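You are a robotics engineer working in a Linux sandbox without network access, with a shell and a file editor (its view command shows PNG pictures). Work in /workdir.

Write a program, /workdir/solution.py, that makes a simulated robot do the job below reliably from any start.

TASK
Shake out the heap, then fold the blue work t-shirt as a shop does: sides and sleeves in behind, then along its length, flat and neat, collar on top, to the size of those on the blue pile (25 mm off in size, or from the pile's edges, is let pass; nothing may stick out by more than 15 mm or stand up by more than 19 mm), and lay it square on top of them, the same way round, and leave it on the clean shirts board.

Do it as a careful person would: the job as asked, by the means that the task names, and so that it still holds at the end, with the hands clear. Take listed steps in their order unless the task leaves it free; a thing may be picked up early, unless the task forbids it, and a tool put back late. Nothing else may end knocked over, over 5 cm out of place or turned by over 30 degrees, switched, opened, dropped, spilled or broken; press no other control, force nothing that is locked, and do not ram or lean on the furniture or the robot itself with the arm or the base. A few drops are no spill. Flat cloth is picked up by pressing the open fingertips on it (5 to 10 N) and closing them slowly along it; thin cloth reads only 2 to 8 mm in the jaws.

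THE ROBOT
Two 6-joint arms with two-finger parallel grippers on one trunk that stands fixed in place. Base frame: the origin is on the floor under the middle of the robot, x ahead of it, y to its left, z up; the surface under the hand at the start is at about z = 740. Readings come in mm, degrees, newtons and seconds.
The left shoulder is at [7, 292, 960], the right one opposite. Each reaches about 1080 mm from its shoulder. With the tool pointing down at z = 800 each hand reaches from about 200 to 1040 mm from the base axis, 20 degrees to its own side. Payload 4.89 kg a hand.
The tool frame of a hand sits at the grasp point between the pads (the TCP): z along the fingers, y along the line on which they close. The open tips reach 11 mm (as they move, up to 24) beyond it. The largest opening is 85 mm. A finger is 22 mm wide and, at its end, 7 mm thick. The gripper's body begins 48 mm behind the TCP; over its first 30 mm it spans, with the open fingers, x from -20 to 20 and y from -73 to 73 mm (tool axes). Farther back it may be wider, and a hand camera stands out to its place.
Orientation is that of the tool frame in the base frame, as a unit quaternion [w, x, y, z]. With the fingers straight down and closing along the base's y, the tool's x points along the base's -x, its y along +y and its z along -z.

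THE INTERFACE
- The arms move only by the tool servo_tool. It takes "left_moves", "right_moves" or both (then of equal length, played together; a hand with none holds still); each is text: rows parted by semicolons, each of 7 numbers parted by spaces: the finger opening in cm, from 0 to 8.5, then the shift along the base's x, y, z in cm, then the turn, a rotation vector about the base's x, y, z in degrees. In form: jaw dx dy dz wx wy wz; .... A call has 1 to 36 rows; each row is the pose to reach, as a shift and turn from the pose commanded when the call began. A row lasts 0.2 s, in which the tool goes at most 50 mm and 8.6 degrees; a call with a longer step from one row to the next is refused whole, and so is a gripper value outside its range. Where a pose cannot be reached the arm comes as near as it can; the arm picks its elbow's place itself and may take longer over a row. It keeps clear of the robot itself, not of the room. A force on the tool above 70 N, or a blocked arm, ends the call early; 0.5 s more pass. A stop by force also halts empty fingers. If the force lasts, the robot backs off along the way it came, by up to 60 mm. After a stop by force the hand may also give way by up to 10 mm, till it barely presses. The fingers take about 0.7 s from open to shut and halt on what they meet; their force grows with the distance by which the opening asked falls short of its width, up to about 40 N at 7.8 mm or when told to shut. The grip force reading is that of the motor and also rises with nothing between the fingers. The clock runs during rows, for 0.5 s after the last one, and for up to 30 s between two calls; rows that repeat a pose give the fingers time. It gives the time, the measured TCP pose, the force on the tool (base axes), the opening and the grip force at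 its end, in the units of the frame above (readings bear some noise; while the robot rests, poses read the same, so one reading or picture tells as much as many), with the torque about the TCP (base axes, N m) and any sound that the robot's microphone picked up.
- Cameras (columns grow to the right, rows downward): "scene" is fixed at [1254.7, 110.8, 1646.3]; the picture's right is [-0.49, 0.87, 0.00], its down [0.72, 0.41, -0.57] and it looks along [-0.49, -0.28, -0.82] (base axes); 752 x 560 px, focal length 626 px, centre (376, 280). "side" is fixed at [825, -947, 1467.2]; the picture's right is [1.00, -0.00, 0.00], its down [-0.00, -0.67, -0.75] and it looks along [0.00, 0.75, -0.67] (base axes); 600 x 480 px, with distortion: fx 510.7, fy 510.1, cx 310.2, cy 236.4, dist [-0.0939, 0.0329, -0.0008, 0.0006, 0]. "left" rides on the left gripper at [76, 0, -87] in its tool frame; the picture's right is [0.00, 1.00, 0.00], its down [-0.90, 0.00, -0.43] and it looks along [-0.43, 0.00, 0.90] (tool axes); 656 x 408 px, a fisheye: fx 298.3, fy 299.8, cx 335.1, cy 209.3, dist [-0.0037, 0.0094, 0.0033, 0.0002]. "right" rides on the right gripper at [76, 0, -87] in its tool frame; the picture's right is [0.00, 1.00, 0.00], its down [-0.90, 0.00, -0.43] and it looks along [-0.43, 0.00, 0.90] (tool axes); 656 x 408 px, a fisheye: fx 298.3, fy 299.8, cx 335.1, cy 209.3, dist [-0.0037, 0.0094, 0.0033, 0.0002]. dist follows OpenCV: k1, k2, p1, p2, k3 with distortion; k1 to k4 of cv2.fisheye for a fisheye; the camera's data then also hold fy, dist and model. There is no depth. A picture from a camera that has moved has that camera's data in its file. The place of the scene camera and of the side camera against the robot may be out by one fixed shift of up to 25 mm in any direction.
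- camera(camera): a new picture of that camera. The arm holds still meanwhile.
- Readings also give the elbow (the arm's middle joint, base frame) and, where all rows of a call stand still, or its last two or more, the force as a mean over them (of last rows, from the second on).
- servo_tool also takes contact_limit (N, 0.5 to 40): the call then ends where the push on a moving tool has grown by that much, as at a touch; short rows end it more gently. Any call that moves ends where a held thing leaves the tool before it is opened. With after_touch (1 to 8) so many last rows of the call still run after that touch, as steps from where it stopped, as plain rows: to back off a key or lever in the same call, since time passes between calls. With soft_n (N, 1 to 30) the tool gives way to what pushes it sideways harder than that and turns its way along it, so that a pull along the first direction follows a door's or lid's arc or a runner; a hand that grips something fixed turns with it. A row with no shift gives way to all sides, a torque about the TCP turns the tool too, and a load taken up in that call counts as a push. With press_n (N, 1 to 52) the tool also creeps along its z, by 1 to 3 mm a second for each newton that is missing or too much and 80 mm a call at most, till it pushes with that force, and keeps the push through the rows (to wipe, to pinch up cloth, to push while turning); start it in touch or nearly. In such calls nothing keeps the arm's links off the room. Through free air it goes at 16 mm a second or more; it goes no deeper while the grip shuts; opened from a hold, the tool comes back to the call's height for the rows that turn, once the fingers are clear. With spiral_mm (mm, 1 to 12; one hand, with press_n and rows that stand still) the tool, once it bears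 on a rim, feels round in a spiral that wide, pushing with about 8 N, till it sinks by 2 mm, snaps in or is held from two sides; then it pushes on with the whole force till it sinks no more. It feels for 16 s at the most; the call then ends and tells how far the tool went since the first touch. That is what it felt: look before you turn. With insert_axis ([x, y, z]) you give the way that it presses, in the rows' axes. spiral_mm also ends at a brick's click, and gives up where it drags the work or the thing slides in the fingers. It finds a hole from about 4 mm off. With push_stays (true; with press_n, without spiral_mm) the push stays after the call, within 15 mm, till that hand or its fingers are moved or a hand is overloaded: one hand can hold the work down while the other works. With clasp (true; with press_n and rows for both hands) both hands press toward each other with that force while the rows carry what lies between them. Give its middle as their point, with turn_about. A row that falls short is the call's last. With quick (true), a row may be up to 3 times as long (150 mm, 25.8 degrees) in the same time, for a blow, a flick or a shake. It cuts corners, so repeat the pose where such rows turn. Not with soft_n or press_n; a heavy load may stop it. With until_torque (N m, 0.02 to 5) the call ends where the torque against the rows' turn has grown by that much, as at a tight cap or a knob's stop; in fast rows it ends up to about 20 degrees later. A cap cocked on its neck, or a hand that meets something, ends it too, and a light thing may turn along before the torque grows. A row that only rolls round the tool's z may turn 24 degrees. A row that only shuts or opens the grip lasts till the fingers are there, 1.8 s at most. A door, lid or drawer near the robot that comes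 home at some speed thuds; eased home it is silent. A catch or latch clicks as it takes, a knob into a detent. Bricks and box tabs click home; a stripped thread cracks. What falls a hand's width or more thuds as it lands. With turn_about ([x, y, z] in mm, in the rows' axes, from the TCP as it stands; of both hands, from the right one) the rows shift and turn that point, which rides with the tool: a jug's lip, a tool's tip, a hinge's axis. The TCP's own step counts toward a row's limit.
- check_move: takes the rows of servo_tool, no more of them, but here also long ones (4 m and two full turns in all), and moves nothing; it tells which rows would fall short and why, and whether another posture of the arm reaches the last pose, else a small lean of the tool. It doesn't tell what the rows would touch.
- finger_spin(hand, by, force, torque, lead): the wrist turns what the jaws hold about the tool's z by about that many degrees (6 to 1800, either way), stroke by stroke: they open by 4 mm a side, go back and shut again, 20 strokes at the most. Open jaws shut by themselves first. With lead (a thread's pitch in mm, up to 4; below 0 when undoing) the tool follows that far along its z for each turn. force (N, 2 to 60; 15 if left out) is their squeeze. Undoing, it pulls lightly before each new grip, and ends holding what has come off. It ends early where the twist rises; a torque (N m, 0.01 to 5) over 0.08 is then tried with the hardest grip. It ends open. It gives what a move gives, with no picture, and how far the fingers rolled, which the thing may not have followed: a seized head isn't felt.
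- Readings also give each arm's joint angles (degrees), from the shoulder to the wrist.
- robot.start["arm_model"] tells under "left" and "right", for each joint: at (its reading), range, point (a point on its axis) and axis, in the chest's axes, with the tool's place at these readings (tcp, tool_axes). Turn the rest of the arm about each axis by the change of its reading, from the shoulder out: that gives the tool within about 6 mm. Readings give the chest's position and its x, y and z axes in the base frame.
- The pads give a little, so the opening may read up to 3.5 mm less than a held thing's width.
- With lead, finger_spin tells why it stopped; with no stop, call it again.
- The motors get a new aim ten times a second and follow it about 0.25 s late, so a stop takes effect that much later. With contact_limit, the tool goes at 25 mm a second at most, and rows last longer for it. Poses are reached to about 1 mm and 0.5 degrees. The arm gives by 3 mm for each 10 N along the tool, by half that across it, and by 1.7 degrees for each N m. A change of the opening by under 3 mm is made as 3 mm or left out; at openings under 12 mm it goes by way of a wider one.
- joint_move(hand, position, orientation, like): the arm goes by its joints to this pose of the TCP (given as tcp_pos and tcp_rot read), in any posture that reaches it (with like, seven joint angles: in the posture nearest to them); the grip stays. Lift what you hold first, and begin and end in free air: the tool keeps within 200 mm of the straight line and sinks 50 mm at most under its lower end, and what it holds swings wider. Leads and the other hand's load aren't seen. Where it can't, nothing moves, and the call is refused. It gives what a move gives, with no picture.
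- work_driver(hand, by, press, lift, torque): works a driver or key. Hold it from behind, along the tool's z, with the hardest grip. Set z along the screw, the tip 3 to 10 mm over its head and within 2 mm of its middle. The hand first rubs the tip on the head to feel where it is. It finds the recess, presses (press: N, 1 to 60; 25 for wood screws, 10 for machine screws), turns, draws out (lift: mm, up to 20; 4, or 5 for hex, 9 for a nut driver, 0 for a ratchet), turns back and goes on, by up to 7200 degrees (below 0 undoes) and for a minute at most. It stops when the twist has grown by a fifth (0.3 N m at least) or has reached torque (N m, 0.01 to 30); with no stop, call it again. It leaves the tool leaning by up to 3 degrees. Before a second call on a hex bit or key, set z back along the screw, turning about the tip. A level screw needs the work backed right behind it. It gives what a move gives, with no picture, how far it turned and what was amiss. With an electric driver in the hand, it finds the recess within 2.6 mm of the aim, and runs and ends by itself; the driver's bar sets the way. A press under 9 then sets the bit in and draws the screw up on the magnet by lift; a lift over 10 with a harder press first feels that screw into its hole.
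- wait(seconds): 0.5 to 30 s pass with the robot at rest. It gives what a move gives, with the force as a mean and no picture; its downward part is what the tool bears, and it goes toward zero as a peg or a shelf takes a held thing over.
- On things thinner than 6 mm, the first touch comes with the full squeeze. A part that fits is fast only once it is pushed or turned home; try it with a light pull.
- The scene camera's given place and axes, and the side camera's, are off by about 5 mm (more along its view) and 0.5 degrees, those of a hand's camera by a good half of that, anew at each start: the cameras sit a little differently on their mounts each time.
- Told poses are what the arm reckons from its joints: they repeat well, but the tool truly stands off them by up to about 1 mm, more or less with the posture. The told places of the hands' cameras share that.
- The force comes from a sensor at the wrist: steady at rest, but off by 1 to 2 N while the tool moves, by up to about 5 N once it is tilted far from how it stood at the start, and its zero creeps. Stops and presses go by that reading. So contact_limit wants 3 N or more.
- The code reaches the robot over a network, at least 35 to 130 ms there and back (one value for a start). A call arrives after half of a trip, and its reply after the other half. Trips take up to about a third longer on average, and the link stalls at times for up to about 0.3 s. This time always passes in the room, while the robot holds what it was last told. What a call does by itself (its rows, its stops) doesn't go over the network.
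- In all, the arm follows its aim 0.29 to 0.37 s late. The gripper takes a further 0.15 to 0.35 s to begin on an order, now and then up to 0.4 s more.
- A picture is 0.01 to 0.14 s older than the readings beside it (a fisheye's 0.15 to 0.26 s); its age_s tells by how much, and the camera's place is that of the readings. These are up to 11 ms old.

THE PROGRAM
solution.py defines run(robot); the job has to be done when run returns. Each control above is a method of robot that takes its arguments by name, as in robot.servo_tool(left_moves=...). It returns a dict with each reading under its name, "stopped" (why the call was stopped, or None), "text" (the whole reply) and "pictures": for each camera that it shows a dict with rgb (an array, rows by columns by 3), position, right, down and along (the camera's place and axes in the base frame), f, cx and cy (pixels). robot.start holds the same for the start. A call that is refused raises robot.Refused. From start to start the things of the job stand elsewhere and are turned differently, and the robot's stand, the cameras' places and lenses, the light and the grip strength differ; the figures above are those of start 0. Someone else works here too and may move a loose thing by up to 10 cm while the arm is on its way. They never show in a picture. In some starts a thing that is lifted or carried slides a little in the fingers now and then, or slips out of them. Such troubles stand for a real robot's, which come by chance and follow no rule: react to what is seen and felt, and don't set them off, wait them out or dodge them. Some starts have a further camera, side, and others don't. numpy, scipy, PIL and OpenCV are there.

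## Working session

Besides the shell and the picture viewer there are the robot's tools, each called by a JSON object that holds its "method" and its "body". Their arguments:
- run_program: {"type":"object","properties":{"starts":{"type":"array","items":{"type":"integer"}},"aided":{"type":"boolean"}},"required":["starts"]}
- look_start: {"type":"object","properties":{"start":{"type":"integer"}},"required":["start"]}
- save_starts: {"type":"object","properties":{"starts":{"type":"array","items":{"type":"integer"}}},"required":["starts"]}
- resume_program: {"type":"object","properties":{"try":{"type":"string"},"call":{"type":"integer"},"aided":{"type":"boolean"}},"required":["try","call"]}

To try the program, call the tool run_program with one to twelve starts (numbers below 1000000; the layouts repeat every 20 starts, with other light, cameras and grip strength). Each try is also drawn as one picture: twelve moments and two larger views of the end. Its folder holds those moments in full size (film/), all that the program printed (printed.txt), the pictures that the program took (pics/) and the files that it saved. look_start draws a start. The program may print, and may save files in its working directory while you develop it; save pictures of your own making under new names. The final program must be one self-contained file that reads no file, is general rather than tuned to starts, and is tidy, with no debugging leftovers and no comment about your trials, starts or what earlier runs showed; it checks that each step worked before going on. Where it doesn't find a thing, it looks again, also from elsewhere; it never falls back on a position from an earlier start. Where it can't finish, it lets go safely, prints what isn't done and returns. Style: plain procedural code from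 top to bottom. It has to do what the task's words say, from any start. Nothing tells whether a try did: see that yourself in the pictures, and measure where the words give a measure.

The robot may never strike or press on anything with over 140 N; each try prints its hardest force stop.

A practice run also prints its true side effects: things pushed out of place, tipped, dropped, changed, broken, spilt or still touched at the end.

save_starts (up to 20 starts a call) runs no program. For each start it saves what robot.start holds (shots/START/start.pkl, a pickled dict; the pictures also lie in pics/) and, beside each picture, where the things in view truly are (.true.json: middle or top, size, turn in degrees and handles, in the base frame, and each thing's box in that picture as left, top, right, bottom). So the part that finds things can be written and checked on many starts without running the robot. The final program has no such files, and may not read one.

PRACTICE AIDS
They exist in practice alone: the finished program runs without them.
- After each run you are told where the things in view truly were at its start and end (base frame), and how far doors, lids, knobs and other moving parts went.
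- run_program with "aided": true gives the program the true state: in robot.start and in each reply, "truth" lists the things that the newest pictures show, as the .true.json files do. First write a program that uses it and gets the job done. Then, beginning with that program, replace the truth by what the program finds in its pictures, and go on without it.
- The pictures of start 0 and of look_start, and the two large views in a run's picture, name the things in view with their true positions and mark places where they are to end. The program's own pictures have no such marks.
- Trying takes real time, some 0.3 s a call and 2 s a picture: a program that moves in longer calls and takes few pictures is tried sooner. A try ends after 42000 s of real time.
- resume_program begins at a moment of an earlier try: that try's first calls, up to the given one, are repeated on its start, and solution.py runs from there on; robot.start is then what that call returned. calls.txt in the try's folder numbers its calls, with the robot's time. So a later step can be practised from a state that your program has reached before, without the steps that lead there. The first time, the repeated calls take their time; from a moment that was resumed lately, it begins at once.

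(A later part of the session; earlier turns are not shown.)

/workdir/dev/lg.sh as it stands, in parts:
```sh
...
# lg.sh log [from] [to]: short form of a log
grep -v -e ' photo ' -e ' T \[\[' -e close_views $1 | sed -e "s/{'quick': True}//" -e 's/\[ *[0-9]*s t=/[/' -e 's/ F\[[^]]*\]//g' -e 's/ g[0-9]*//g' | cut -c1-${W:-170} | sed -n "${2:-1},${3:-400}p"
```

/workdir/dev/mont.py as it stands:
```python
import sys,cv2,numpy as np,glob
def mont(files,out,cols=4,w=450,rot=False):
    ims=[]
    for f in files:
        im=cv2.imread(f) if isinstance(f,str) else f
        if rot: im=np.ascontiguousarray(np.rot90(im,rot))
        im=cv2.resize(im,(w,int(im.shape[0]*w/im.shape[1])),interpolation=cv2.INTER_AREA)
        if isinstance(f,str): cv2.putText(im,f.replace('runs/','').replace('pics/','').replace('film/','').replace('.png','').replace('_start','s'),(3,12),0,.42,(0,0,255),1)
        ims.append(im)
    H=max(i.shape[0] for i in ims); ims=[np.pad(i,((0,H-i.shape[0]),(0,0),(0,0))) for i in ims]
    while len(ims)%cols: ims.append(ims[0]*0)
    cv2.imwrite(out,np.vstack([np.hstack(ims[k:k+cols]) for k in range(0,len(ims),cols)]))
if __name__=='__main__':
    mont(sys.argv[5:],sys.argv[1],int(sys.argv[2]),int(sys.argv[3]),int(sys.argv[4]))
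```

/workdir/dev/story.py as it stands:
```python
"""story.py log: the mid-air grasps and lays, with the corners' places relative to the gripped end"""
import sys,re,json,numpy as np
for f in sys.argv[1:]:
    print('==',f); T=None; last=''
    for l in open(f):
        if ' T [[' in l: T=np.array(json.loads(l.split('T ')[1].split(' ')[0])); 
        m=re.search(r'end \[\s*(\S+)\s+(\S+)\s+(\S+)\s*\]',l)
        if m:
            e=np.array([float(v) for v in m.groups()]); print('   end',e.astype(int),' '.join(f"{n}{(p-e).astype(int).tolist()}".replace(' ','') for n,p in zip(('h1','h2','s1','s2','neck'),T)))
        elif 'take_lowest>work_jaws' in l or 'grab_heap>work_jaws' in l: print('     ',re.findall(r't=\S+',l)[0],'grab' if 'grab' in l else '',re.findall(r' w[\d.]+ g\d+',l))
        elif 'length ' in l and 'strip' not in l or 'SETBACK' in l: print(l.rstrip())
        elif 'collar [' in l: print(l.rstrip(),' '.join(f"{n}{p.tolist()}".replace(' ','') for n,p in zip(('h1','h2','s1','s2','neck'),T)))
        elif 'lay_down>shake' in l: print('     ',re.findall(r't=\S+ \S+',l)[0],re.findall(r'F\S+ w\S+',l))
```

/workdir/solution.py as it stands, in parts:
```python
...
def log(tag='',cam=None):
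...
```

```bash
cd /workdir; sed -n 78,98p runs/006_start0/solution.py | cut -c1-220; grep -h -B1 -E "jaws" runs/006_start[0-9]/log.txt runs/006_start1[01]/log.txt | cut -c1-210 | head -60
```

```text
        i=int(np.argmin([sum(np.linalg.norm(pos(h)-out[h][j][0]) for h in ways) for j in range(len(seg))]))
        kw.pop('quick',None); k=seg[i]+(retry==1 and seg[i]<seg[-1])
        return go(tag+' again',step=step,spin=spin,hold=hold,retry=retry-1,**{h:full[h][k:] for h in ways},**kw)
    return r
def jaws(seq,*hands,creep=0,**kw):
    return play({h:[(pos(h)+Z*creep*(i+1),rot(h),j) for i,j in enumerate(seq)] for h in hands},'jaws',**kw)
def snap(*cams):
    out=[]
    for c in cams:
        if c not in S.robot.start['pictures'] and c=='side': continue
        r=S.robot.camera(camera=c); out.append(r['pictures'][c]); S.n+=1
        if 'left_tcp_pos' in r: S.last=r
    log('snap '+' '.join(cams))
    return out
def shake(hands,amp,n,rest=0):
    return play({h:[(pos(h)+np.array(amp)*k,rot(h),S.jaw[h]) for k in [1,0]*n+[0]*(1+rest)] for h in hands},'shake',quick=True)
def tip_len(w): return 24.2-57+np.sqrt(57**2-(w/2-5)**2)
def corners(): return np.array(truth()['own_corners'],float)
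def hang_pose(h,z): return V(580,SIDE[h]*150,z),ori(np.interp(z,[1300,1800],[70,105]),-SIDE[h]*15)
def look_pose(g):
    s=SIDE[g]; return V(565,s*110,930),ori(90,-s*48),8.5
       T [[917,45,743],[813,19,742],[904,162,752],[892,-22,741],[714,69,744]] 0.12 864.0
  2 [  283s t=6.0] jaws l:[826,52,853] F[0,0,0] w4.7 g39.6 r:[565,-110,930] F[-6,6,1] w85.3 g0.0
--
       T [[703,190,1319],[610,238,1259],[578,152,1089],[666,102,1174],[551,107,1181]] 0.09 1570.0
 10 [  808s t=18.3] jaws l:[580,150,1549] F[3,2,-5] w4.7 g39.8 r:[582,153,1114] F[-6,6,1] w2.5 g39.5
--
       T [[558,-113,1063],[539,-188,1297],[573,-150,1773],[658,-116,1171],[583,-194,1507]] 0.06 1829.0
 20 [ 1551s t=35.9] jaws l:[555,-113,1087] F[2,2,-4] w3.6 g8.0 r:[580,-150,1800] F[-7,6,1] w2.5 g39.7
--
       T [[977,558,830],[761,322,745],[992,-69,770],[640,367,741],[786,20,742]] 0.53 875.0
 37 [ 2765s t=64.3] jaws l:[990,559,851] F[2,1,-2] w3.6 g8.0 r:[710,214,766] F[1,0,7] w3.2 g12.1
--
       T [[713,75,743],[817,101,741],[726,-42,752],[738,142,741],[916,51,744]] 0.12 861.0
  2 [  342s t=6.0] jaws l:[801,98,837] F[-1,0,0] w2.8 g34.5 r:[565,-110,930] F[-1,2,2] w85.1 g0.0
--
       T [[560,142,1193],[603,60,1154],[674,201,1098],[536,153,1155],[619,196,1178]] 0.09 1547.0
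 10 [ 1069s t=21.7] jaws l:[580,150,1550] F[-4,2,-6] w2.8 g34.4 r:[662,178,1119] F[-1,2,2] w3.9 g13.7
--
       T [[586,-163,1068],[672,-153,1304],[591,-148,1777],[597,-132,1196],[496,-91,1550]] 0.06 1839.0
 20 [ 1791s t=38.6] jaws l:[589,-162,1094] F[-4,2,-4] w3.2 g34.8 r:[580,-150,1800] F[-2,1,0] w3.7 g34.8
--
       T [[917,45,743],[813,19,742],[904,162,752],[892,-22,741],[714,69,744]] 0.12 869.0
  2 [  223s t=5.4] jaws l:[819,4,856] F[0,0,0] w2.5 g5.9 r:[565,-110,930] F[1,-6,0] w85.2 g0.1
--
       T [[664,159,1162],[588,219,1136],[540,142,1109],[722,163,1181],[584,78,1168]] 0.1 1555.0
 10 [  922s t=22.6] jaws l:[580,150,1550] F[-2,-1,0] w1.9 g5.2 r:[541,144,1139] F[1,-6,0] w4.0 g4.7
--
       T [[584,-212,1411],[594,-143,1752],[585,-151,1775],[662,-151,1174],[586,-220,1506]] 0.08 1829.0
 20 [ 1694s t=38.9] jaws l:[654,-142,1204] F[-2,-2,0] w10.8 g21.6 r:[580,-150,1801] F[2,-6,-2] w4.0 g4.8
--
       T [[917,45,743],[813,19,742],[904,162,752],[892,-22,741],[714,69,744]] 0.12 864.0
  2 [  521s t=9.3] jaws l:[826,52,844] F[0,-1,0] w6.0 g11.7 r:[565,-110,930] F[-2,0,1] w85.2 g0.0
--
       T [[688,198,1308],[599,234,1253],[577,148,1089],[666,106,1172],[544,105,1182]] 0.08 1570.0
 10 [ 1213s t=24.2] jaws l:[580,150,1550] F[-1,-3,-3] w5.1 g20.8 r:[582,150,1114] F[-3,1,2] w2.7 g6.3
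--
       T [[563,-93,1061],[521,-118,1292],[573,-154,1773],[692,-111,1170],[561,-190,1503]] 0.07 1827.0
 20 [ 1794s t=38.3] jaws l:[565,-97,1086] F[-2,-2,-1] w2.7 g20.8 r:[580,-150,1800] F[-2,0,0] w2.7 g6.8
--
       T [[977,559,824],[762,332,746],[1023,-78,757],[636,368,741],[785,21,742]] 0.55 875.0
 37 [ 3050s t=67.4] jaws l:[990,562,850] F[0,-2,-2] w2.7 g20.9 r:[708,214,766] F[0,-1,7] w2.7 g10.1
--
       T [[917,45,743],[813,19,742],[904,162,752],[892,-22,741],[714,69,744]] 0.12 878.0
  2 [  330s t=6.9] jaws l:[856,40,866] F[-2,0,0] w3.5 g30.6 r:[565,-110,930] F[1,-2,-2] w85.1 g0.0
--
       T [[707,112,1318],[668,222,1239],[559,146,1067],[649,78,1158],[597,123,1150]] 0.09 1557.0
 10 [  928s t=19.7] jaws l:[580,150,1550] F[-2,-2,-2] w3.5 g30.8 r:[565,149,1094] F[0,-2,-2] w2.6 g31.0
--
       T [[550,-119,1056],[517,-183,1292],[580,-153,1774],[649,-110,1164],[599,-198,1501]] 0.07 1827.0
 20 [ 1600s t=36.4] jaws l:[552,-116,1084] F[-3,-1,-2] w3.5 g31.2 r:[580,-150,1800] F[-1,-2,-4] w2.6 g31.0
--
       T [[971,564,831],[741,326,749],[928,-27,766],[631,394,741],[767,40,742]] 0.55 877.0
 37 [ 2778s t=61.6] jaws l:[990,563,850] F[-1,-1,-1] w3.5 g30.4 r:[694,236,767] F[0,0,7] w3.2 g30.6
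--
       T [[713,75,743],[817,101,742],[726,-42,752],[738,142,741],[916,51,744]] 0.12 866.0
  2 [  244s t=5.3] jaws l:[787,108,846] F[-1,-1,-1] w1.9 g38.6 r:[565,-110,930] F[-12,4,4] w85.1 g0.0
--
       T [[563,163,1198],[545,74,1149],[680,127,1089],[569,186,1162],[657,178,1186]] 0.08 1546.0
 10 [  769s t=17.8] jaws l:[580,150,1550] F[-3,-5,-5] w1.9 g38.8 r:[671,119,1117] F[-11,4,4] w2.2 g39.1
--
```

```bash
cd /workdir; grep -n "shut(" runs/006_start0/solution.py | cut -c1-200; python3 - <<'E'
import re,glob
for k in range(12):
    t0=0; row=[]
    for l in open(f'runs/006_start{k}/log.txt'):
        m=re.match(r'\s*(\d+) \[\s*(\d+)s t=([\d.]+)\] (\S+)',l)
        if m:
            t=float(m[3])
            if m[4]=='jaws': row.append(f"{t-t0:.1f}({','.join(re.findall(r' g(\d+)',l))})")
            t0=t
    print(k,k%3,' '.join(row))
E
```

```text
99:def shut(h,k):
109:    snap(g); shut(g,k); snap(g)
146:    shut('left',k)
0 0 2.5(39,0) 3.3(39,39) 5.7(8,39) 8.3(8,12)
1 1 2.5(34,0) 6.8(34,13) 3.9(34,34)
2 2 1.7(5,0) 6.6(5,4) 3.2(21,4)
3 0 5.7(11,0) 5.8(20,6) 2.4(20,6) 8.4(20,10)
4 1 3.3(30,0) 3.5(30,31) 3.9(31,31) 4.3(30,30)
5 2 1.7(38,0) 2.7(38,39) 6.4(10,39) 3.5(9,39)
6 0 2.5(43,0) 2.0(43,44) 2.2(44,43) 4.6(43,43)
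7 1 3.2(0,0) 3.7(0,22) 3.2(25,22)
8 2 1.7(29,0) 1.8(29,28) 2.5(29,28) 3.6(28,20) 3.6(35,19) 8.2(36,12)
9 0 5.7(3,0) 3.6(26,27) 2.2(27,26) 8.2(26,7)
10 1 3.7(39,0) 3.2(38,39) 6.8(10,38) 8.3(9,18)
11 2 1.7(23,0) 6.5(23,6) 4.2(23,6) 4.2(23,23) 6.6(7,23) 4.2(7,23)
```

```bash
cd /workdir; f(){ grep -v -e ' photo ' -e ' T \[\[' -e close_views $1 | sed -e "s/{'quick': True}//" -e 's/\[ *[0-9]*s t=/[/' -e 's/ F\[[^]]*\]//g' | cut -c1-190; }; f runs/014_start240/log.txt | grep -B16 -A1 "lost the"; echo; f runs/014_start242/log.txt | grep -B14 -A1 "lost the"; echo;  f runs/014_start247/log.txt | grep -A4 "pinch>work" | cut -c1-170; f runs/014_start245/log.txt | sed -n 36,52p
```

```text
      SETBACK the cloth is out of the right hand's reach
225 [430.5] fold_lengthwise>put_down>let_go  l:[589,680,506,0,20,0] w85.2 g0 r:[612,345,441,0,32,17] w85.2 g0
226 [432.6] fold_lengthwise>put_down>move  l:[612,559,440,0,20,0] w85.2 g0 r:[612,345,440,0,32,17] w85.2 g0
227 [434.1] fold_lengthwise>put_down>let_go  l:[613,559,440,0,20,0] w85.2 g0 r:[576,326,496,0,32,17] w85.2 g0
228 [437.6] fold_lengthwise>put_down>move  l:[613,559,440,0,20,0] w85.2 g0 r:[612,-440,440,0,20,0] w85.2 g0
229 [440.1] spread_further>see_shirt>move  l:[613,450,440,0,20,0] w85.2 g0 r:[613,20,440,0,20,0] w85.2 g0
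      collar [1048.  280.  185.] error 7.12
      area 107406.25 front True turns 0
232 [443.2] shake_out>grab_heap>move  l:[911,264,75,-10,0,0] w40.4 g0 r:[613,-501,440,0,20,0] w85.2 g0
233 [445.5] shake_out>grab_heap>work_jaws  l:[911,264,75,-10,0,0] w0.0 g16 r:[613,-500,440,0,20,0] w85.2 g0
234 [447.2] shake_out>grab_heap>move  l:[911,264,46,-10,0,0] w40.0 g0 r:[613,-500,440,0,20,0] w85.2 g0
235 [453.7] shake_out>grab_heap>work_jaws  l:[911,264,45,-10,0,0] w2.0 g3 r:[613,-500,440,0,20,0] w85.2 g0
236 [455.3] spread_further>shake_out>move  l:[911,264,266,-10,3,0] w0.0 g18 r:[612,-500,440,0,20,0] w85.2 g0 stopped in row 4 (left hand): the held thing left the tool; the commanded pose is
237 [456.2] spread_further>shake_out>move  l:[911,264,265,-10,3,-1] w0.0 g18 r:[613,-500,440,0,20,0] w85.2 g0
238 [459.0] shake_out>take_lowest>move  l:[653,100,730,-45,29,-15] w0.0 g18 r:[697,-170,310,48,60,67] w85.2 g0
239 [462.0] shake_out>take_lowest>shake  l:[652,100,730,-45,29,-15] w0.0 g18 r:[697,-170,310,48,60,67] w85.2 g0
      SETBACK the left hand lost the cloth
240 [464.2] fold_lengthwise>put_down>let_go  l:[636,109,757,-45,29,-15] w85.2 g0 r:[697,-170,310,48,60,67] w85.2 g0 left hand out of reach, approached as far as the arm can: row 3 (row 3: jo

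216 [447.0] pinch_near_end>pinch>work_jaws {'press_n': 7} l:[613,679,440,0,20,0] w85.1 g0 r:[712,264,3,46,5,5] w5.5 g4
217 [448.7] shake_out>pinch_near_end>pinch  l:[614,679,440,0,20,0] w85.1 g0 r:[712,264,4,46,5,5] w5.5 g3
218 [450.3] spread_further>shake_out>move  l:[614,679,439,0,20,0] w85.1 g0 r:[711,264,222,46,10,11] w3.7 g31
219 [454.6] shake_out>take_lowest>move  l:[696,171,240,-47,60,-67] w85.1 g0 r:[652,-98,930,45,60,33] w3.7 g31
220 [458.6] shake_out>take_lowest>shake  l:[696,171,240,-47,60,-67] w85.1 g0 r:[653,-100,931,45,60,33] w3.7 g31
221 [460.7] shake_out>take_lowest>move  l:[698,100,240,-48,60,-67] w85.1 g0 r:[652,-101,930,45,60,32] w3.7 g30
223 [462.6] shake_out>take_lowest>move  l:[593,6,227,-35,73,-52] w85.1 g0 r:[652,-100,930,45,60,32] w3.7 g31
      end [ 741. -111.  912.] share 1.06
225 [464.6] shake_out>take_lowest>move  l:[758,-122,193,-35,74,-51] w85.1 g0 r:[652,-100,930,45,60,32] w3.7 g31
227 [469.4] shake_out>take_lowest>work_jaws  l:[758,-122,193,-35,74,-51] w1.1 g31 r:[652,-100,930,45,60,32] w3.7 g31
      length 744
228 [473.6] spread_further>lay_down>move  l:[591,610,590,-90,0,0] w0.0 g25 r:[593,-91,590,90,2,1] w3.3 g31 stopped in row 16 (left hand): the held thing left the tool; the commanded pose is 
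229 [474.5] spread_further>lay_down>move  l:[592,609,590,-90,0,0] w0.0 g25 r:[593,-90,590,90,2,1] w3.3 g31
230 [476.9] spread_further>lay_down>shake  l:[593,610,590,-90,0,0] w0.0 g25 r:[593,-90,591,90,2,1] w3.3 g31
      SETBACK the left hand lost the cloth
231 [479.5] fold_lengthwise>put_down>let_go  l:[592,610,637,-90,0,0] w85.1 g0 r:[593,-90,590,90,2,1] w3.3 g31 left hand out of reach, approached as far as the arm can: row 4 (row 4: joint 3 

 47 [86.8] spread_further>pinch>work_jaws {'press_n': 7} l:[628,294,3,-49,0,0] w5.6 g4 r:[1064,-89,30,90,36,12] w2.4 g31
 48 [89.1] fold_lengthwise>spread_further>pinch  l:[627,295,3,-49,0,0] w3.2 g31 r:[1064,-90,30,90,36,12] w2.4 g31
 49 [92.9] spread_further>upend>move  l:[667,170,878,-45,52,-22] w3.2 g31 r:[668,-15,340,90,0,60] w2.4 g31
 50 [95.7] spread_further>upend>shake  l:[668,170,879,-45,53,-22] w3.2 g30 r:[668,-16,340,90,0,60] w2.4 g31
 52 [98.6] spread_further>lay_down>move  l:[597,490,591,-90,0,0] w3.2 g31 r:[598,-89,590,90,3,2] w2.4 g31
--
 61 [123.8] take_fold_line>pinch>work_jaws {'press_n': 7} l:[729,478,3,-84,0,0] w3.6 g30 r:[826,-111,3,101,0,0] w5.2 g4
 62 [125.5] fold_sides>take_fold_line>pinch  l:[729,478,6,-84,0,0] w3.6 g31 r:[826,-111,5,101,0,0] w4.8 g5
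 63 [126.7] fold_sides>take_fold_line>move  l:[729,478,6,-84,0,0] w3.6 g30 r:[826,-112,46,101,0,0] w4.8 g4
      under 0.85 [0.1  0.23 0.28 0.3 ]
 65 [128.2] fold_sides>take_fold_line>move  l:[729,478,6,-84,0,0] w3.6 g30 r:[825,-110,75,101,0,0] w4.8 g4
--
114 [221.9] fold_onto_pile>pinch>work_jaws {'press_n': 7} l:[892,329,4,-7,-8,1] w4.4 g4 r:[672,360,8,11,24,5] w6.4 g6
115 [224.1] stack_shirt>fold_onto_pile>pinch  l:[891,329,4,-7,-8,1] w2.0 g31 r:[672,359,9,11,24,5] w6.4 g5
116 [229.9] stack_shirt>fold_onto_pile>move  l:[790,-359,70,-10,29,-31] w2.0 g31 r:[568,-323,70,10,2,14] w3.2 g31
119 [232.1] stack_shirt>fold_onto_pile>let_go  l:[769,-336,103,-10,29,-31] w30.0 g0 r:[567,-334,113,10,2,14] w30.0 g0
120 [236.1] stack_shirt>fold_onto_pile>move  l:[618,400,440,0,20,0] w85.2 g0 r:[567,-333,203,10,2,14] w30.0 g0
      length 685
 47 [76.5] spread_further>lay_down>move  l:[592,569,591,-90,0,0] w2.0 g41 r:[593,-89,591,90,2,2] w2.8 g40
 48 [78.8] spread_further>lay_down>shake  l:[592,569,591,-90,0,0] w2.0 g41 r:[593,-90,591,90,2,1] w2.8 g40
 50 [84.1] spread_further>lay_down>move  l:[1017,569,31,-90,12,2] w2.0 g41 r:[1059,-90,30,90,34,12] w2.8 g40
 51 [86.1] fold_lengthwise>spread_further>let_go  l:[1008,568,73,-90,12,2] w40.0 g0 r:[1059,-90,30,90,34,12] w2.8 g41
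 52 [88.8] spread_further>see_shirt>move  l:[612,380,440,0,20,0] w85.2 g0 r:[1059,-90,30,90,35,12] w2.8 g40
      collar [ 992. -105.   65.] error 4.71
      area 167000.0 front False turns 0
 54 [91.2] shake_out>pinch_near_end>let_go  l:[613,380,440,0,20,0] w85.2 g0 r:[1034,-99,66,90,35,12] w85.2 g0
 55 [94.7] shake_out>pinch_near_end>move  l:[613,679,441,0,20,0] w85.2 g0 r:[613,350,440,0,33,18] w85.2 g0
      SETBACK the cloth is out of the right hand's reach
 56 [96.1] fold_lengthwise>put_down>let_go  l:[590,680,506,0,20,0] w85.2 g0 r:[614,349,439,0,33,18] w85.2 g0
 57 [99.0] fold_lengthwise>put_down>move  l:[612,562,440,0,20,0] w85.2 g0 r:[614,349,440,0,33,18] w85.2 g0
 58 [101.3] fold_lengthwise>put_down>let_go  l:[612,562,440,0,20,0] w85.2 g0 r:[576,330,496,0,33,18] w85.2 g0
 59 [104.6] fold_lengthwise>put_down>move  l:[612,561,440,0,20,0] w85.2 g0 r:[611,-439,441,0,20,0] w85.2 g0
 60 [107.2] spread_further>see_shirt>move  l:[612,450,440,0,20,0] w85.2 g0 r:[613,19,439,0,20,0] w85.2 g0
      collar [786. 425.  -8.] error 5.52
```

```bash
cd /workdir; for d in runs/0*; do [ -f $d/calls.txt ] || { echo "$d"; grep -v -e photo -e " T " $d/log.txt | tail -1 | cut -c1-200; }; done; grep -c REFUSED runs/01[1-4]*/log.txt | grep -v ':0' | tr '\n' ' '; echo; grep -v -e photo runs/014_start245/log.txt | tail -9 | cut -c1-200;  python3 dev/mont.py v/a.png 4 480 0 runs/014_start245/map12* runs/014_start245/map13* $(ls runs/014_start245/map*png | tail -2) runs/014_start250/map10* runs/014_start250/map11* $(ls runs/014_start245/pics/*scene.png | sed -n 2p)
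```

```text
runs/013_start225
 19 [ 1017s t=27.9] take_diagonal>take_lowest>move  l:[608,-105,339,-35,74,-52] F[0.0,0.7,-0.1] w85.0 g0 r:[650,-101,730,45,28,16] F[1.4,2.8,-1.9] w4.9 g18
runs/013_start228
 19 [  943s t=25.9] take_diagonal>take_lowest>move  l:[618,-73,346,-35,74,-52] F[0.3,-1.6,-6.9] w85.2 g0 r:[649,-100,730,45,29,15] F[0.3,-1.9,-2.8] w4.0 g36
runs/014_start245
223 [ 3350s t=405.1] spread_further>pinch>move {'quick': True} l:[814,501,3,-73,0,0] F[-0.8,0.5,0.6] w36.0 g0 r:[812,-27,2,90,0,0] F[0.5,0.1,0.3] w36.4 g0
runs/014_start250
 57 [ 2804s t=104.0] spread_further>pinch>move {'quick': True} l:[685,477,3,-90,0,0] F[0.2,-0.1,0.9] w36.3 g0 r:[707,-109,3,90,0,0] F[0.1,-0.2,0.1] w36.1 g0
runs/014_start247/log.txt:1 runs/014_start255/log.txt:1 runs/014_start256/log.txt:2 runs/014_start259/log.txt:1 
218 [ 3285s t=396.7] fold_lengthwise>put_down>let_go  l:[613,560,439,0,20,0] F[-0.7,-0.3,0.4] w85.2 g0 r:[576,330,495,0,33,18] F[-0.4,-0.7,0.3] w85.2 g0
219 [ 3294s t=399.9] fold_lengthwise>put_down>move {'quick': True} l:[613,560,439,0,20,0] F[-0.4,0.1,0.1] w85.2 g0 r:[611,-440,441,0,20,1] F[-0.6,0.3,-0.3] w85.2 g0
220 [ 3300s t=402.4] spread_further>see_shirt>move {'quick': True} l:[612,450,440,0,20,0] F[-0.7,0.4,0.0] w85.2 g0 r:[614,20,440,0,20,-1] F[-0.3,0.3,-0.3] w85.2 g0
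         T [[816,-39,742],[1049,-95,745],[773,374,748],[812,521,746],[1037,569,758]] 0.48 794.0
         T [[816,-39,742],[1049,-95,745],[773,374,748],[812,521,746],[1037,569,758]] 0.48 794.0
      collar [923. 558. -74.] error 3.42
      area 163975.0 front False turns 0
      hem corner [790. -42.] [794. -43.] hem -12 side 82 from collar 615 flaw 56
223 [ 3350s t=405.1] spread_further>pinch>move {'quick': True} l:[814,501,3,-73,0,0] F[-0.8,0.5,0.6] w36.0 g0 r:[812,-27,2,90,0,0] F[0.5,0.1,0.3] w36.4 g0
```

View /workdir/v/a.png

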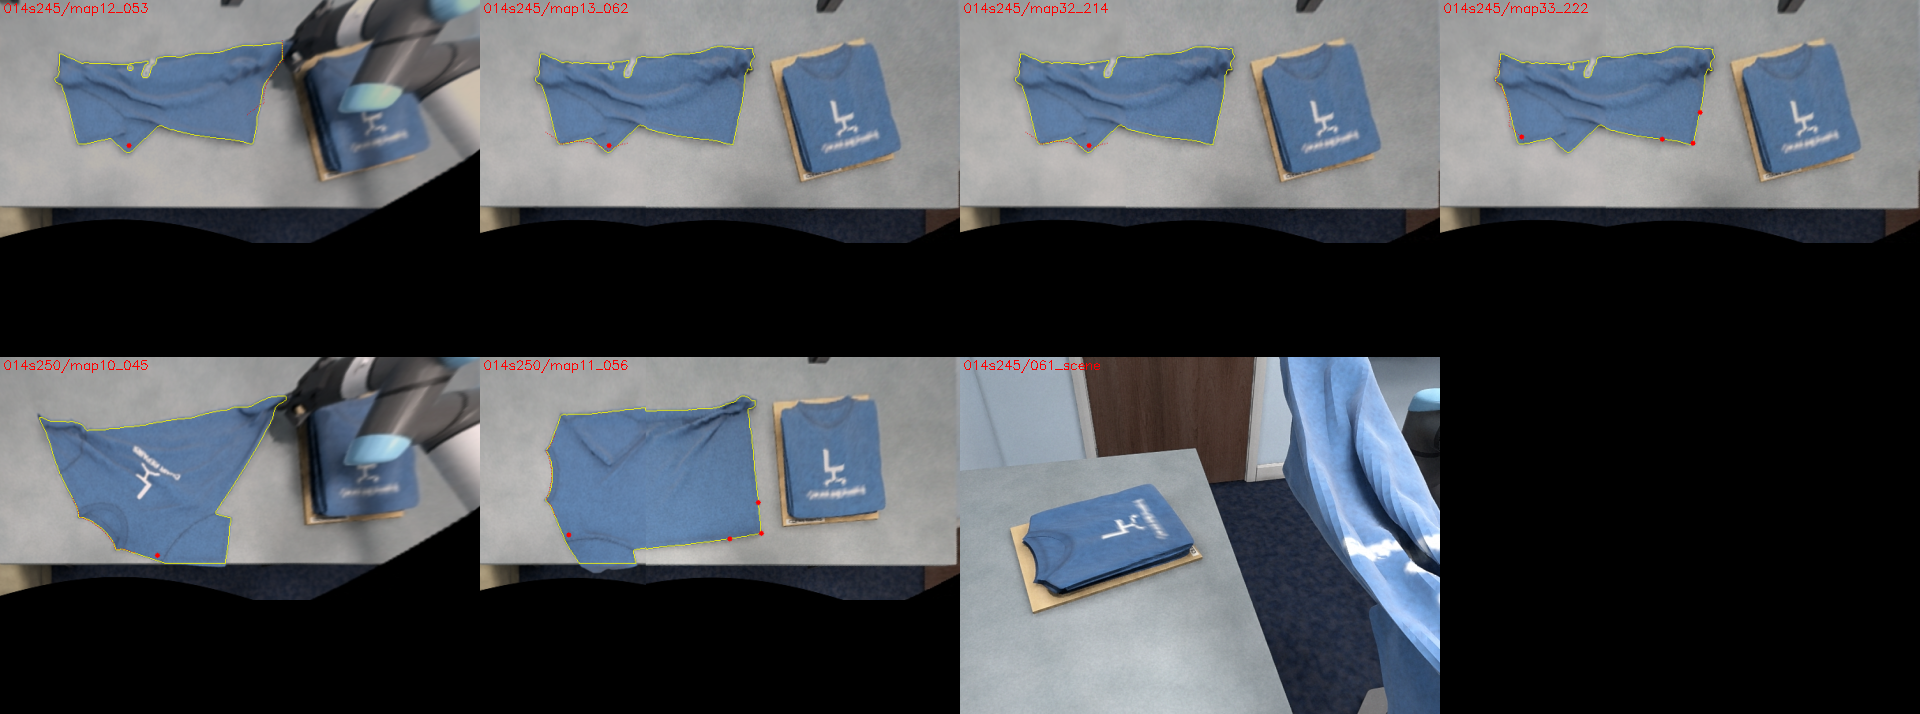

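```bash
cd /workdir; f(){ grep -v -e ' photo ' -e close_views $1 | sed -e "s/{'quick': True}//" -e 's/\[ *[0-9]*s t=/[/' -e 's/return_board>bring_board>//' -e 's/ w[0-9.]* g[0-9]*//g' -e "s/{'turn_about[^}]*}/TURN/" | cut -c1-185; }; f runs/014_start246/log.txt | grep -v " T " | sed -n '/SETBACK the shirt does not lie flat/,$p' | head -40; echo; f runs/014_start257/log.txt | grep -v " T " | sed -n '/SETBACK the shirt does not lie flat/,$p' | tail -n +8 | grep -v "shift_board>move"; python3 dev/story.py runs/014_start245/log.txt | head -14
```

```text
      SETBACK the shirt does not lie flat
171 [333.7] stack_shirt>pinch>move  l:[615,399,441,0,20,0] F[0.1,0.3,0.0] r:[707,-225,71,-8,0,0] F[0.6,0.0,0.1]
172 [338.3] stack_shirt>pinch>work_jaws {'press_n': 7} l:[615,400,441,0,20,0] F[0.3,0.3,-0.3] r:[707,-225,58,-8,0,0] F[0.6,-1.3,6.8]
173 [340.2] stack_shirt>pinch  l:[615,400,441,0,20,0] F[0.2,0.4,0.0] r:[707,-224,60,-8,0,0] F[0.4,-0.8,2.9]
174 [341.8] stack_shirt>put_down>let_go  l:[591,399,506,0,20,0] F[-0.3,0.3,0.5] r:[707,-224,60,-8,0,0] F[0.6,-0.9,3.0]
175 [343.4] stack_shirt>put_down>move  l:[615,560,441,0,20,0] F[-0.1,-0.1,0.8] r:[707,-224,60,-8,0,0] F[0.4,-1.2,2.9]
176 [349.5] stack_shirt>put_down>move  l:[615,560,441,0,20,0] F[0.8,0.7,1.0] r:[814,230,119,45,16,14] F[0.4,-2.0,0.2]
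177 [352.1] stack_shirt>put_down>let_go  l:[615,560,441,0,20,0] F[0.2,0.5,0.4] r:[795,213,183,45,16,14] F[0.6,-1.4,-0.2]
178 [355.1] stack_shirt>put_down>move  l:[616,560,441,0,20,0] F[0.8,0.9,1.0] r:[615,-240,440,0,20,0] F[1.3,-1.0,-1.2]
      shift [ 715. -165.   82.] [ 803. -236.   60.] 1 63 {'left': 3.7734375, 'right': 0.0}
179 [357.9] bring_board>shift_board>move  l:[687,83,61,-98,0,-11] F[0.1,1.3,-0.4] r:[622,-381,61,82,1,8] F[0.5,-0.7,0.3]
180 [360.0] shift_board {'contact_limit': 8} l:[688,83,37,-98,0,-11] F[-0.3,0.9,-0.3] r:[622,-381,40,82,1,8] F[1.5,1.0,2.5] stopped in row 2 (right hand): the force on the tool changed 
181 [362.0] bring_board>shift_board>move  l:[692,117,206,-98,0,-11] F[0.7,0.0,-0.1] r:[616,-414,209,82,1,8] F[-0.1,-0.7,0.3]
      shift [ 715. -165.   82.] [ 803. -236.   60.] 1 63 {'left': 3.7734375, 'right': 0.0}
182 [363.4] bring_board>shift_board>move  l:[690,98,62,-98,0,-11] F[0.5,0.6,0.0] r:[620,-394,61,82,1,8] F[0.2,-1.2,-0.1]
183 [366.4] shift_board {'contact_limit': 8} l:[690,98,15,-98,0,-12] F[0.2,0.4,-0.1] r:[619,-396,18,82,1,8] F[0.9,-2.3,2.8] stopped in row 2 (right hand): the force on the tool changed 
184 [368.4] bring_board>shift_board>move  l:[697,147,185,-98,0,-12] F[1.0,1.0,-0.4] r:[611,-444,188,82,1,8] F[0.2,-0.9,-0.3]
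      shift [ 715. -165.   82.] [ 803. -236.   60.] 1 63 {'left': 3.7734375, 'right': 0.0}
185 [369.8] bring_board>shift_board>move  l:[692,112,61,-98,0,-11] F[0.2,1.1,-0.8] r:[618,-409,61,82,1,7] F[0.4,-0.8,0.1]
186 [372.5] shift_board {'contact_limit': 8} l:[692,113,22,-98,0,-11] F[-0.1,0.8,-0.7] r:[617,-410,24,82,1,7] F[1.3,-2.1,2.9] stopped in row 2 (right hand): the force on the tool change
187 [374.7] bring_board>shift_board>move  l:[701,176,192,-98,0,-11] F[-0.1,1.2,-0.1] r:[608,-474,194,82,1,8] F[0.5,-1.0,-0.3]
      shift [ 715. -165.   82.] [ 803. -236.   60.] 1 63 {'left': 3.7734375, 'right': 0.0}
188 [376.1] bring_board>shift_board>move  l:[692,116,61,-98,0,-12] F[0.4,1.3,-0.4] r:[617,-412,61,81,1,8] F[0.9,-0.6,0.3]
189 [378.8] shift_board {'contact_limit': 8} l:[692,116,22,-98,0,-12] F[0.6,1.4,0.8] r:[617,-414,24,81,1,8] F[0.3,-2.4,2.2] stopped in row 2 (right hand): the force on the tool changed 
190 [381.0] bring_board>shift_board>move  l:[701,182,192,-98,0,-12] F[0.2,1.1,-0.8] r:[607,-479,193,81,1,8] F[0.4,-1.1,-0.5]
      shift [ 715. -165.   82.] [ 803. -236.   60.] 1 63 {'left': 3.7734375, 'right': 0.0}
191 [382.6] bring_board>shift_board>move  l:[693,116,62,-98,0,-11] F[0.4,0.3,0.3] r:[617,-413,62,82,1,8] F[0.8,-1.5,-0.2]
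192 [385.3] shift_board {'contact_limit': 8} l:[692,116,22,-98,0,-11] F[0.5,0.3,0.2] r:[617,-413,23,82,1,8] F[-0.2,-2.1,3.5] stopped in row 2 (right hand): the force on the tool changed
193 [387.5] bring_board>shift_board>move  l:[701,182,192,-98,0,-11] F[-0.8,0.8,-0.6] r:[607,-479,193,82,1,8] F[0.1,-0.5,-0.2]
      shift [ 715. -165.   82.] [ 803. -236.   60.] 1 63 {'left': 3.7734375, 'right': 0.0}
194 [389.1] bring_board>shift_board>move  l:[692,115,61,-98,0,-12] F[0.4,0.7,0.5] r:[617,-413,61,82,1,8] F[0.6,-0.7,0.5]
195 [391.4] shift_board {'contact_limit': 8} l:[693,116,30,-98,0,-12] F[0.2,1.6,-0.5] r:[616,-413,31,82,1,8] F[0.1,-1.4,0.3] stopped in row 2 (right hand): the force on the tool changed
196 [393.7] bring_board>shift_board>move  l:[702,182,201,-98,0,-12] F[0.3,0.4,0.0] r:[606,-479,201,82,1,8] F[0.3,-0.5,-0.5]
      shift [ 715. -165.   82.] [ 803. -236.   60.] 1 63 {'left': 3.7734375, 'right': 0.0}
197 [395.3] bring_board>shift_board>move  l:[692,115,62,-98,0,-12] F[0.3,0.4,0.3] r:[617,-413,61,82,1,8] F[0.5,-0.8,-0.5]
198 [397.7] shift_board {'contact_limit': 8} l:[691,116,28,-98,0,-12] F[-0.5,0.8,-0.5] r:[617,-413,30,82,1,8] F[0.3,-2.0,1.0] stopped in row 2 (right hand): the force on the tool change
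199 [399.9] bring_board>shift_board>move  l:[701,182,199,-98,0,-11] F[-0.6,1.1,-0.1] r:[607,-479,200,82,1,8] F[0.3,-0.7,-0.6]
      shift [ 715. -165.   82.] [ 803. -236.   60.] 1 63 {'left': 3.7734375, 'right': 0.0}
200 [401.5] bring_board>shift_board>move  l:[692,115,61,-98,0,-11] F[1.0,-0.1,-0.6] r:[617,-413,61,82,1,8] F[0.8,-0.7,-0.1]
201 [404.0] shift_board {'contact_limit': 8} l:[692,116,26,-98,0,-11] F[0.4,0.2,-0.4] r:[617,-413,30,82,1,8] F[-0.1,-1.0,1.9] stopped in row 2 (right hand): the force on the tool change

158 [297.5] stack_shirt>put_down>let_go  l:[616,560,441,0,20,0] F[-1.7,1.7,0.1] r:[796,214,184,45,16,14] F[-0.2,-0.7,0.3]
159 [300.4] stack_shirt>put_down>move  l:[616,560,441,0,20,0] F[-1.4,1.5,-0.3] r:[615,-240,440,0,20,0] F[0.0,0.2,1.0]
      shift [ 705. -162.   81.] [ 803. -236.   60.] 1 48 {'left': 10.9609375, 'right': 0.0}
161 [306.1] shift_board {'contact_limit': 8} l:[695,84,3,-99,3,-18] F[-0.5,1.3,0.8] r:[621,-377,2,81,2,8] F[0.1,-0.5,0.7]
162 [309.7] shift_board {'press_n': 13, 'clasp': True} l:[691,57,4,-99,3,-17] F[0.0,15.0,0.9] r:[625,-349,2,81,1,7] F[-1.8,-11.1,0.5]
163 [312.3] shift_board TURN l:[866,-25,2,-119,-4,-17] F[3.6,10.8,0.8] r:[661,-382,2,60,4,6] F[-6.3,-7.4,1.1]
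      shift [ 803. -236.   60.] [ 890. -367.    2.] 0 61 {'left': 14.375, 'right': 0.0}
166 [319.6] shift_board {'contact_limit': 8} l:[612,-188,4,-30,21,-4] F[-1.8,1.4,0.0] r:[940,-377,3,150,-5,4] F[0.3,0.2,0.8]
167 [323.1] shift_board {'press_n': 13, 'clasp': True} l:[636,-201,3,-30,21,-4] F[-1.8,1.2,0.2] r:[918,-364,3,150,-5,4] F[1.2,0.4,0.3]
168 [327.7] shift_board TURN l:[830,-206,6,-88,8,-20] F[-5.4,5.1,5.7] r:[842,-533,3,92,1,7] F[1.9,-1.8,1.2]
      shift [ 890. -367.    2.] [ 905. -390.   -8.] 0 150 {'left': 8.625, 'right': 0.0}
171 [334.1] shift_board {'contact_limit': 8} l:[742,-183,3,-88,5,-16] F[-1.0,1.0,0.7] r:[755,-561,3,92,0,8] F[0.3,0.3,1.0]
172 [337.7] shift_board {'press_n': 13, 'clasp': True} l:[744,-227,3,-88,5,-15] F[-1.7,6.8,1.2] r:[753,-516,3,92,0,8] F[-0.3,-3.0,0.1]
173 [340.0] shift_board TURN l:[784,-228,3,-98,2,-16] F[-2.2,2.0,0.3] r:[743,-512,3,82,1,8] F[0.1,-0.8,0.3]
175 [345.0] look_at_pile>over_pile>move  l:[615,400,440,0,20,0] F[-1.4,1.2,-0.2] r:[885,-380,400,90,8,1] F[0.0,-0.4,0.6]
      pile 29 [ 924.8 -354.4] 4.5 379 312 [ 856.9325  -361.09918]
      shift [ 925. -354.    4.] [ 905. -390.   -8.] 0 150 {'left': 8.625, 'right': 0.0}
178 [351.3] shift_board {'contact_limit': 8} l:[769,-176,8,-85,5,-15] F[-1.2,1.2,0.4] r:[798,-554,8,95,-1,8] F[0.4,0.0,1.6] stopped in row 2 (right hand): the force on the tool changed 
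179 [354.8] shift_board {'press_n': 13, 'clasp': True} l:[771,-205,9,-85,5,-15] F[-1.8,1.9,0.3] r:[796,-526,10,94,-1,7] F[-1.5,-5.1,5.1]
180 [357.2] shift_board TURN l:[786,-212,9,-98,2,-16] F[-1.7,1.6,0.5] r:[742,-528,8,82,1,8] F[0.9,0.1,0.6]
182 [362.1] look_at_pile>over_pile>move  l:[614,400,439,0,20,0] F[-1.6,1.2,-0.6] r:[885,-380,401,90,8,0] F[-0.1,0.5,1.0]
      pile 29 [ 929.5 -338.7] 3.1 375 313 [ 862.79675 -347.4497 ]
      NOT DONE the board is not back in its place
184 [363.8] put_down>let_go  l:[591,400,506,0,20,0] F[-1.6,1.5,-0.1] r:[885,-379,401,90,8,0] F[0.3,0.8,1.0]
185 [365.6] put_down>move  l:[616,561,440,0,20,0] F[-1.4,1.2,0.2] r:[885,-379,401,90,8,0] F[0.2,0.6,1.2]
186 [366.9] put_down>let_go  l:[616,560,440,0,20,0] F[-1.7,1.3,0.0] r:[881,-380,429,90,8,0] F[0.2,0.1,0.4] right hand out of reach, approached as far as the arm can: row 3 (row 3: joint
187 [369.5] put_down>move  l:[616,560,440,0,20,0] F[-1.5,1.3,-0.2] r:[616,-440,440,0,20,0] F[0.0,-0.4,1.4]
      end 20:56:03 cpu 9.4
== runs/014_start245/log.txt
      collar [843. 191. -84.] error 3.48 h1[713,75,743] h2[817,101,742] s1[726,-42,752] s2[738,142,741] neck[916,51,744]
      t=23.1] grab [' w85.2 g0', ' w4.8 g13']
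   end [ 611  -20 1041] h1[19,-147,114] h2[74,-144,101] s1[88,-5,1] s2[-14,-128,14] neck[37,-25,46]
      t=38.4]  [' w0.0 g33', ' w4.4 g11']
   end [ 610  -20 1043] h1[20,-147,112] h2[76,-144,99] s1[88,-5,-1] s2[-13,-129,12] neck[37,-26,44]
      t=51.3]  [' w4.8 g9', ' w4.4 g11']
      length 398
   end [705  72 967] h1[1,68,102] h2[-33,19,10] s1[-96,-20,377] s2[-105,-11,590] neck[-52,27,706]
      t=73.3]  [' w4.4 g7', ' w2.8 g40']
      length 685
      t=78.8] spread_further>lay_down>shake ['F[-0.5,-0.3,-0.3] w2.0', 'F[-0.3,1.1,-0.7] w2.8']
      collar [ 992. -105.   65.] error 4.71 h1[816,-39,742] h2[1047,-103,785] s1[773,374,748] s2[812,521,746] neck[1037,569,758]
      SETBACK the cloth is out of the right hand's reach
```

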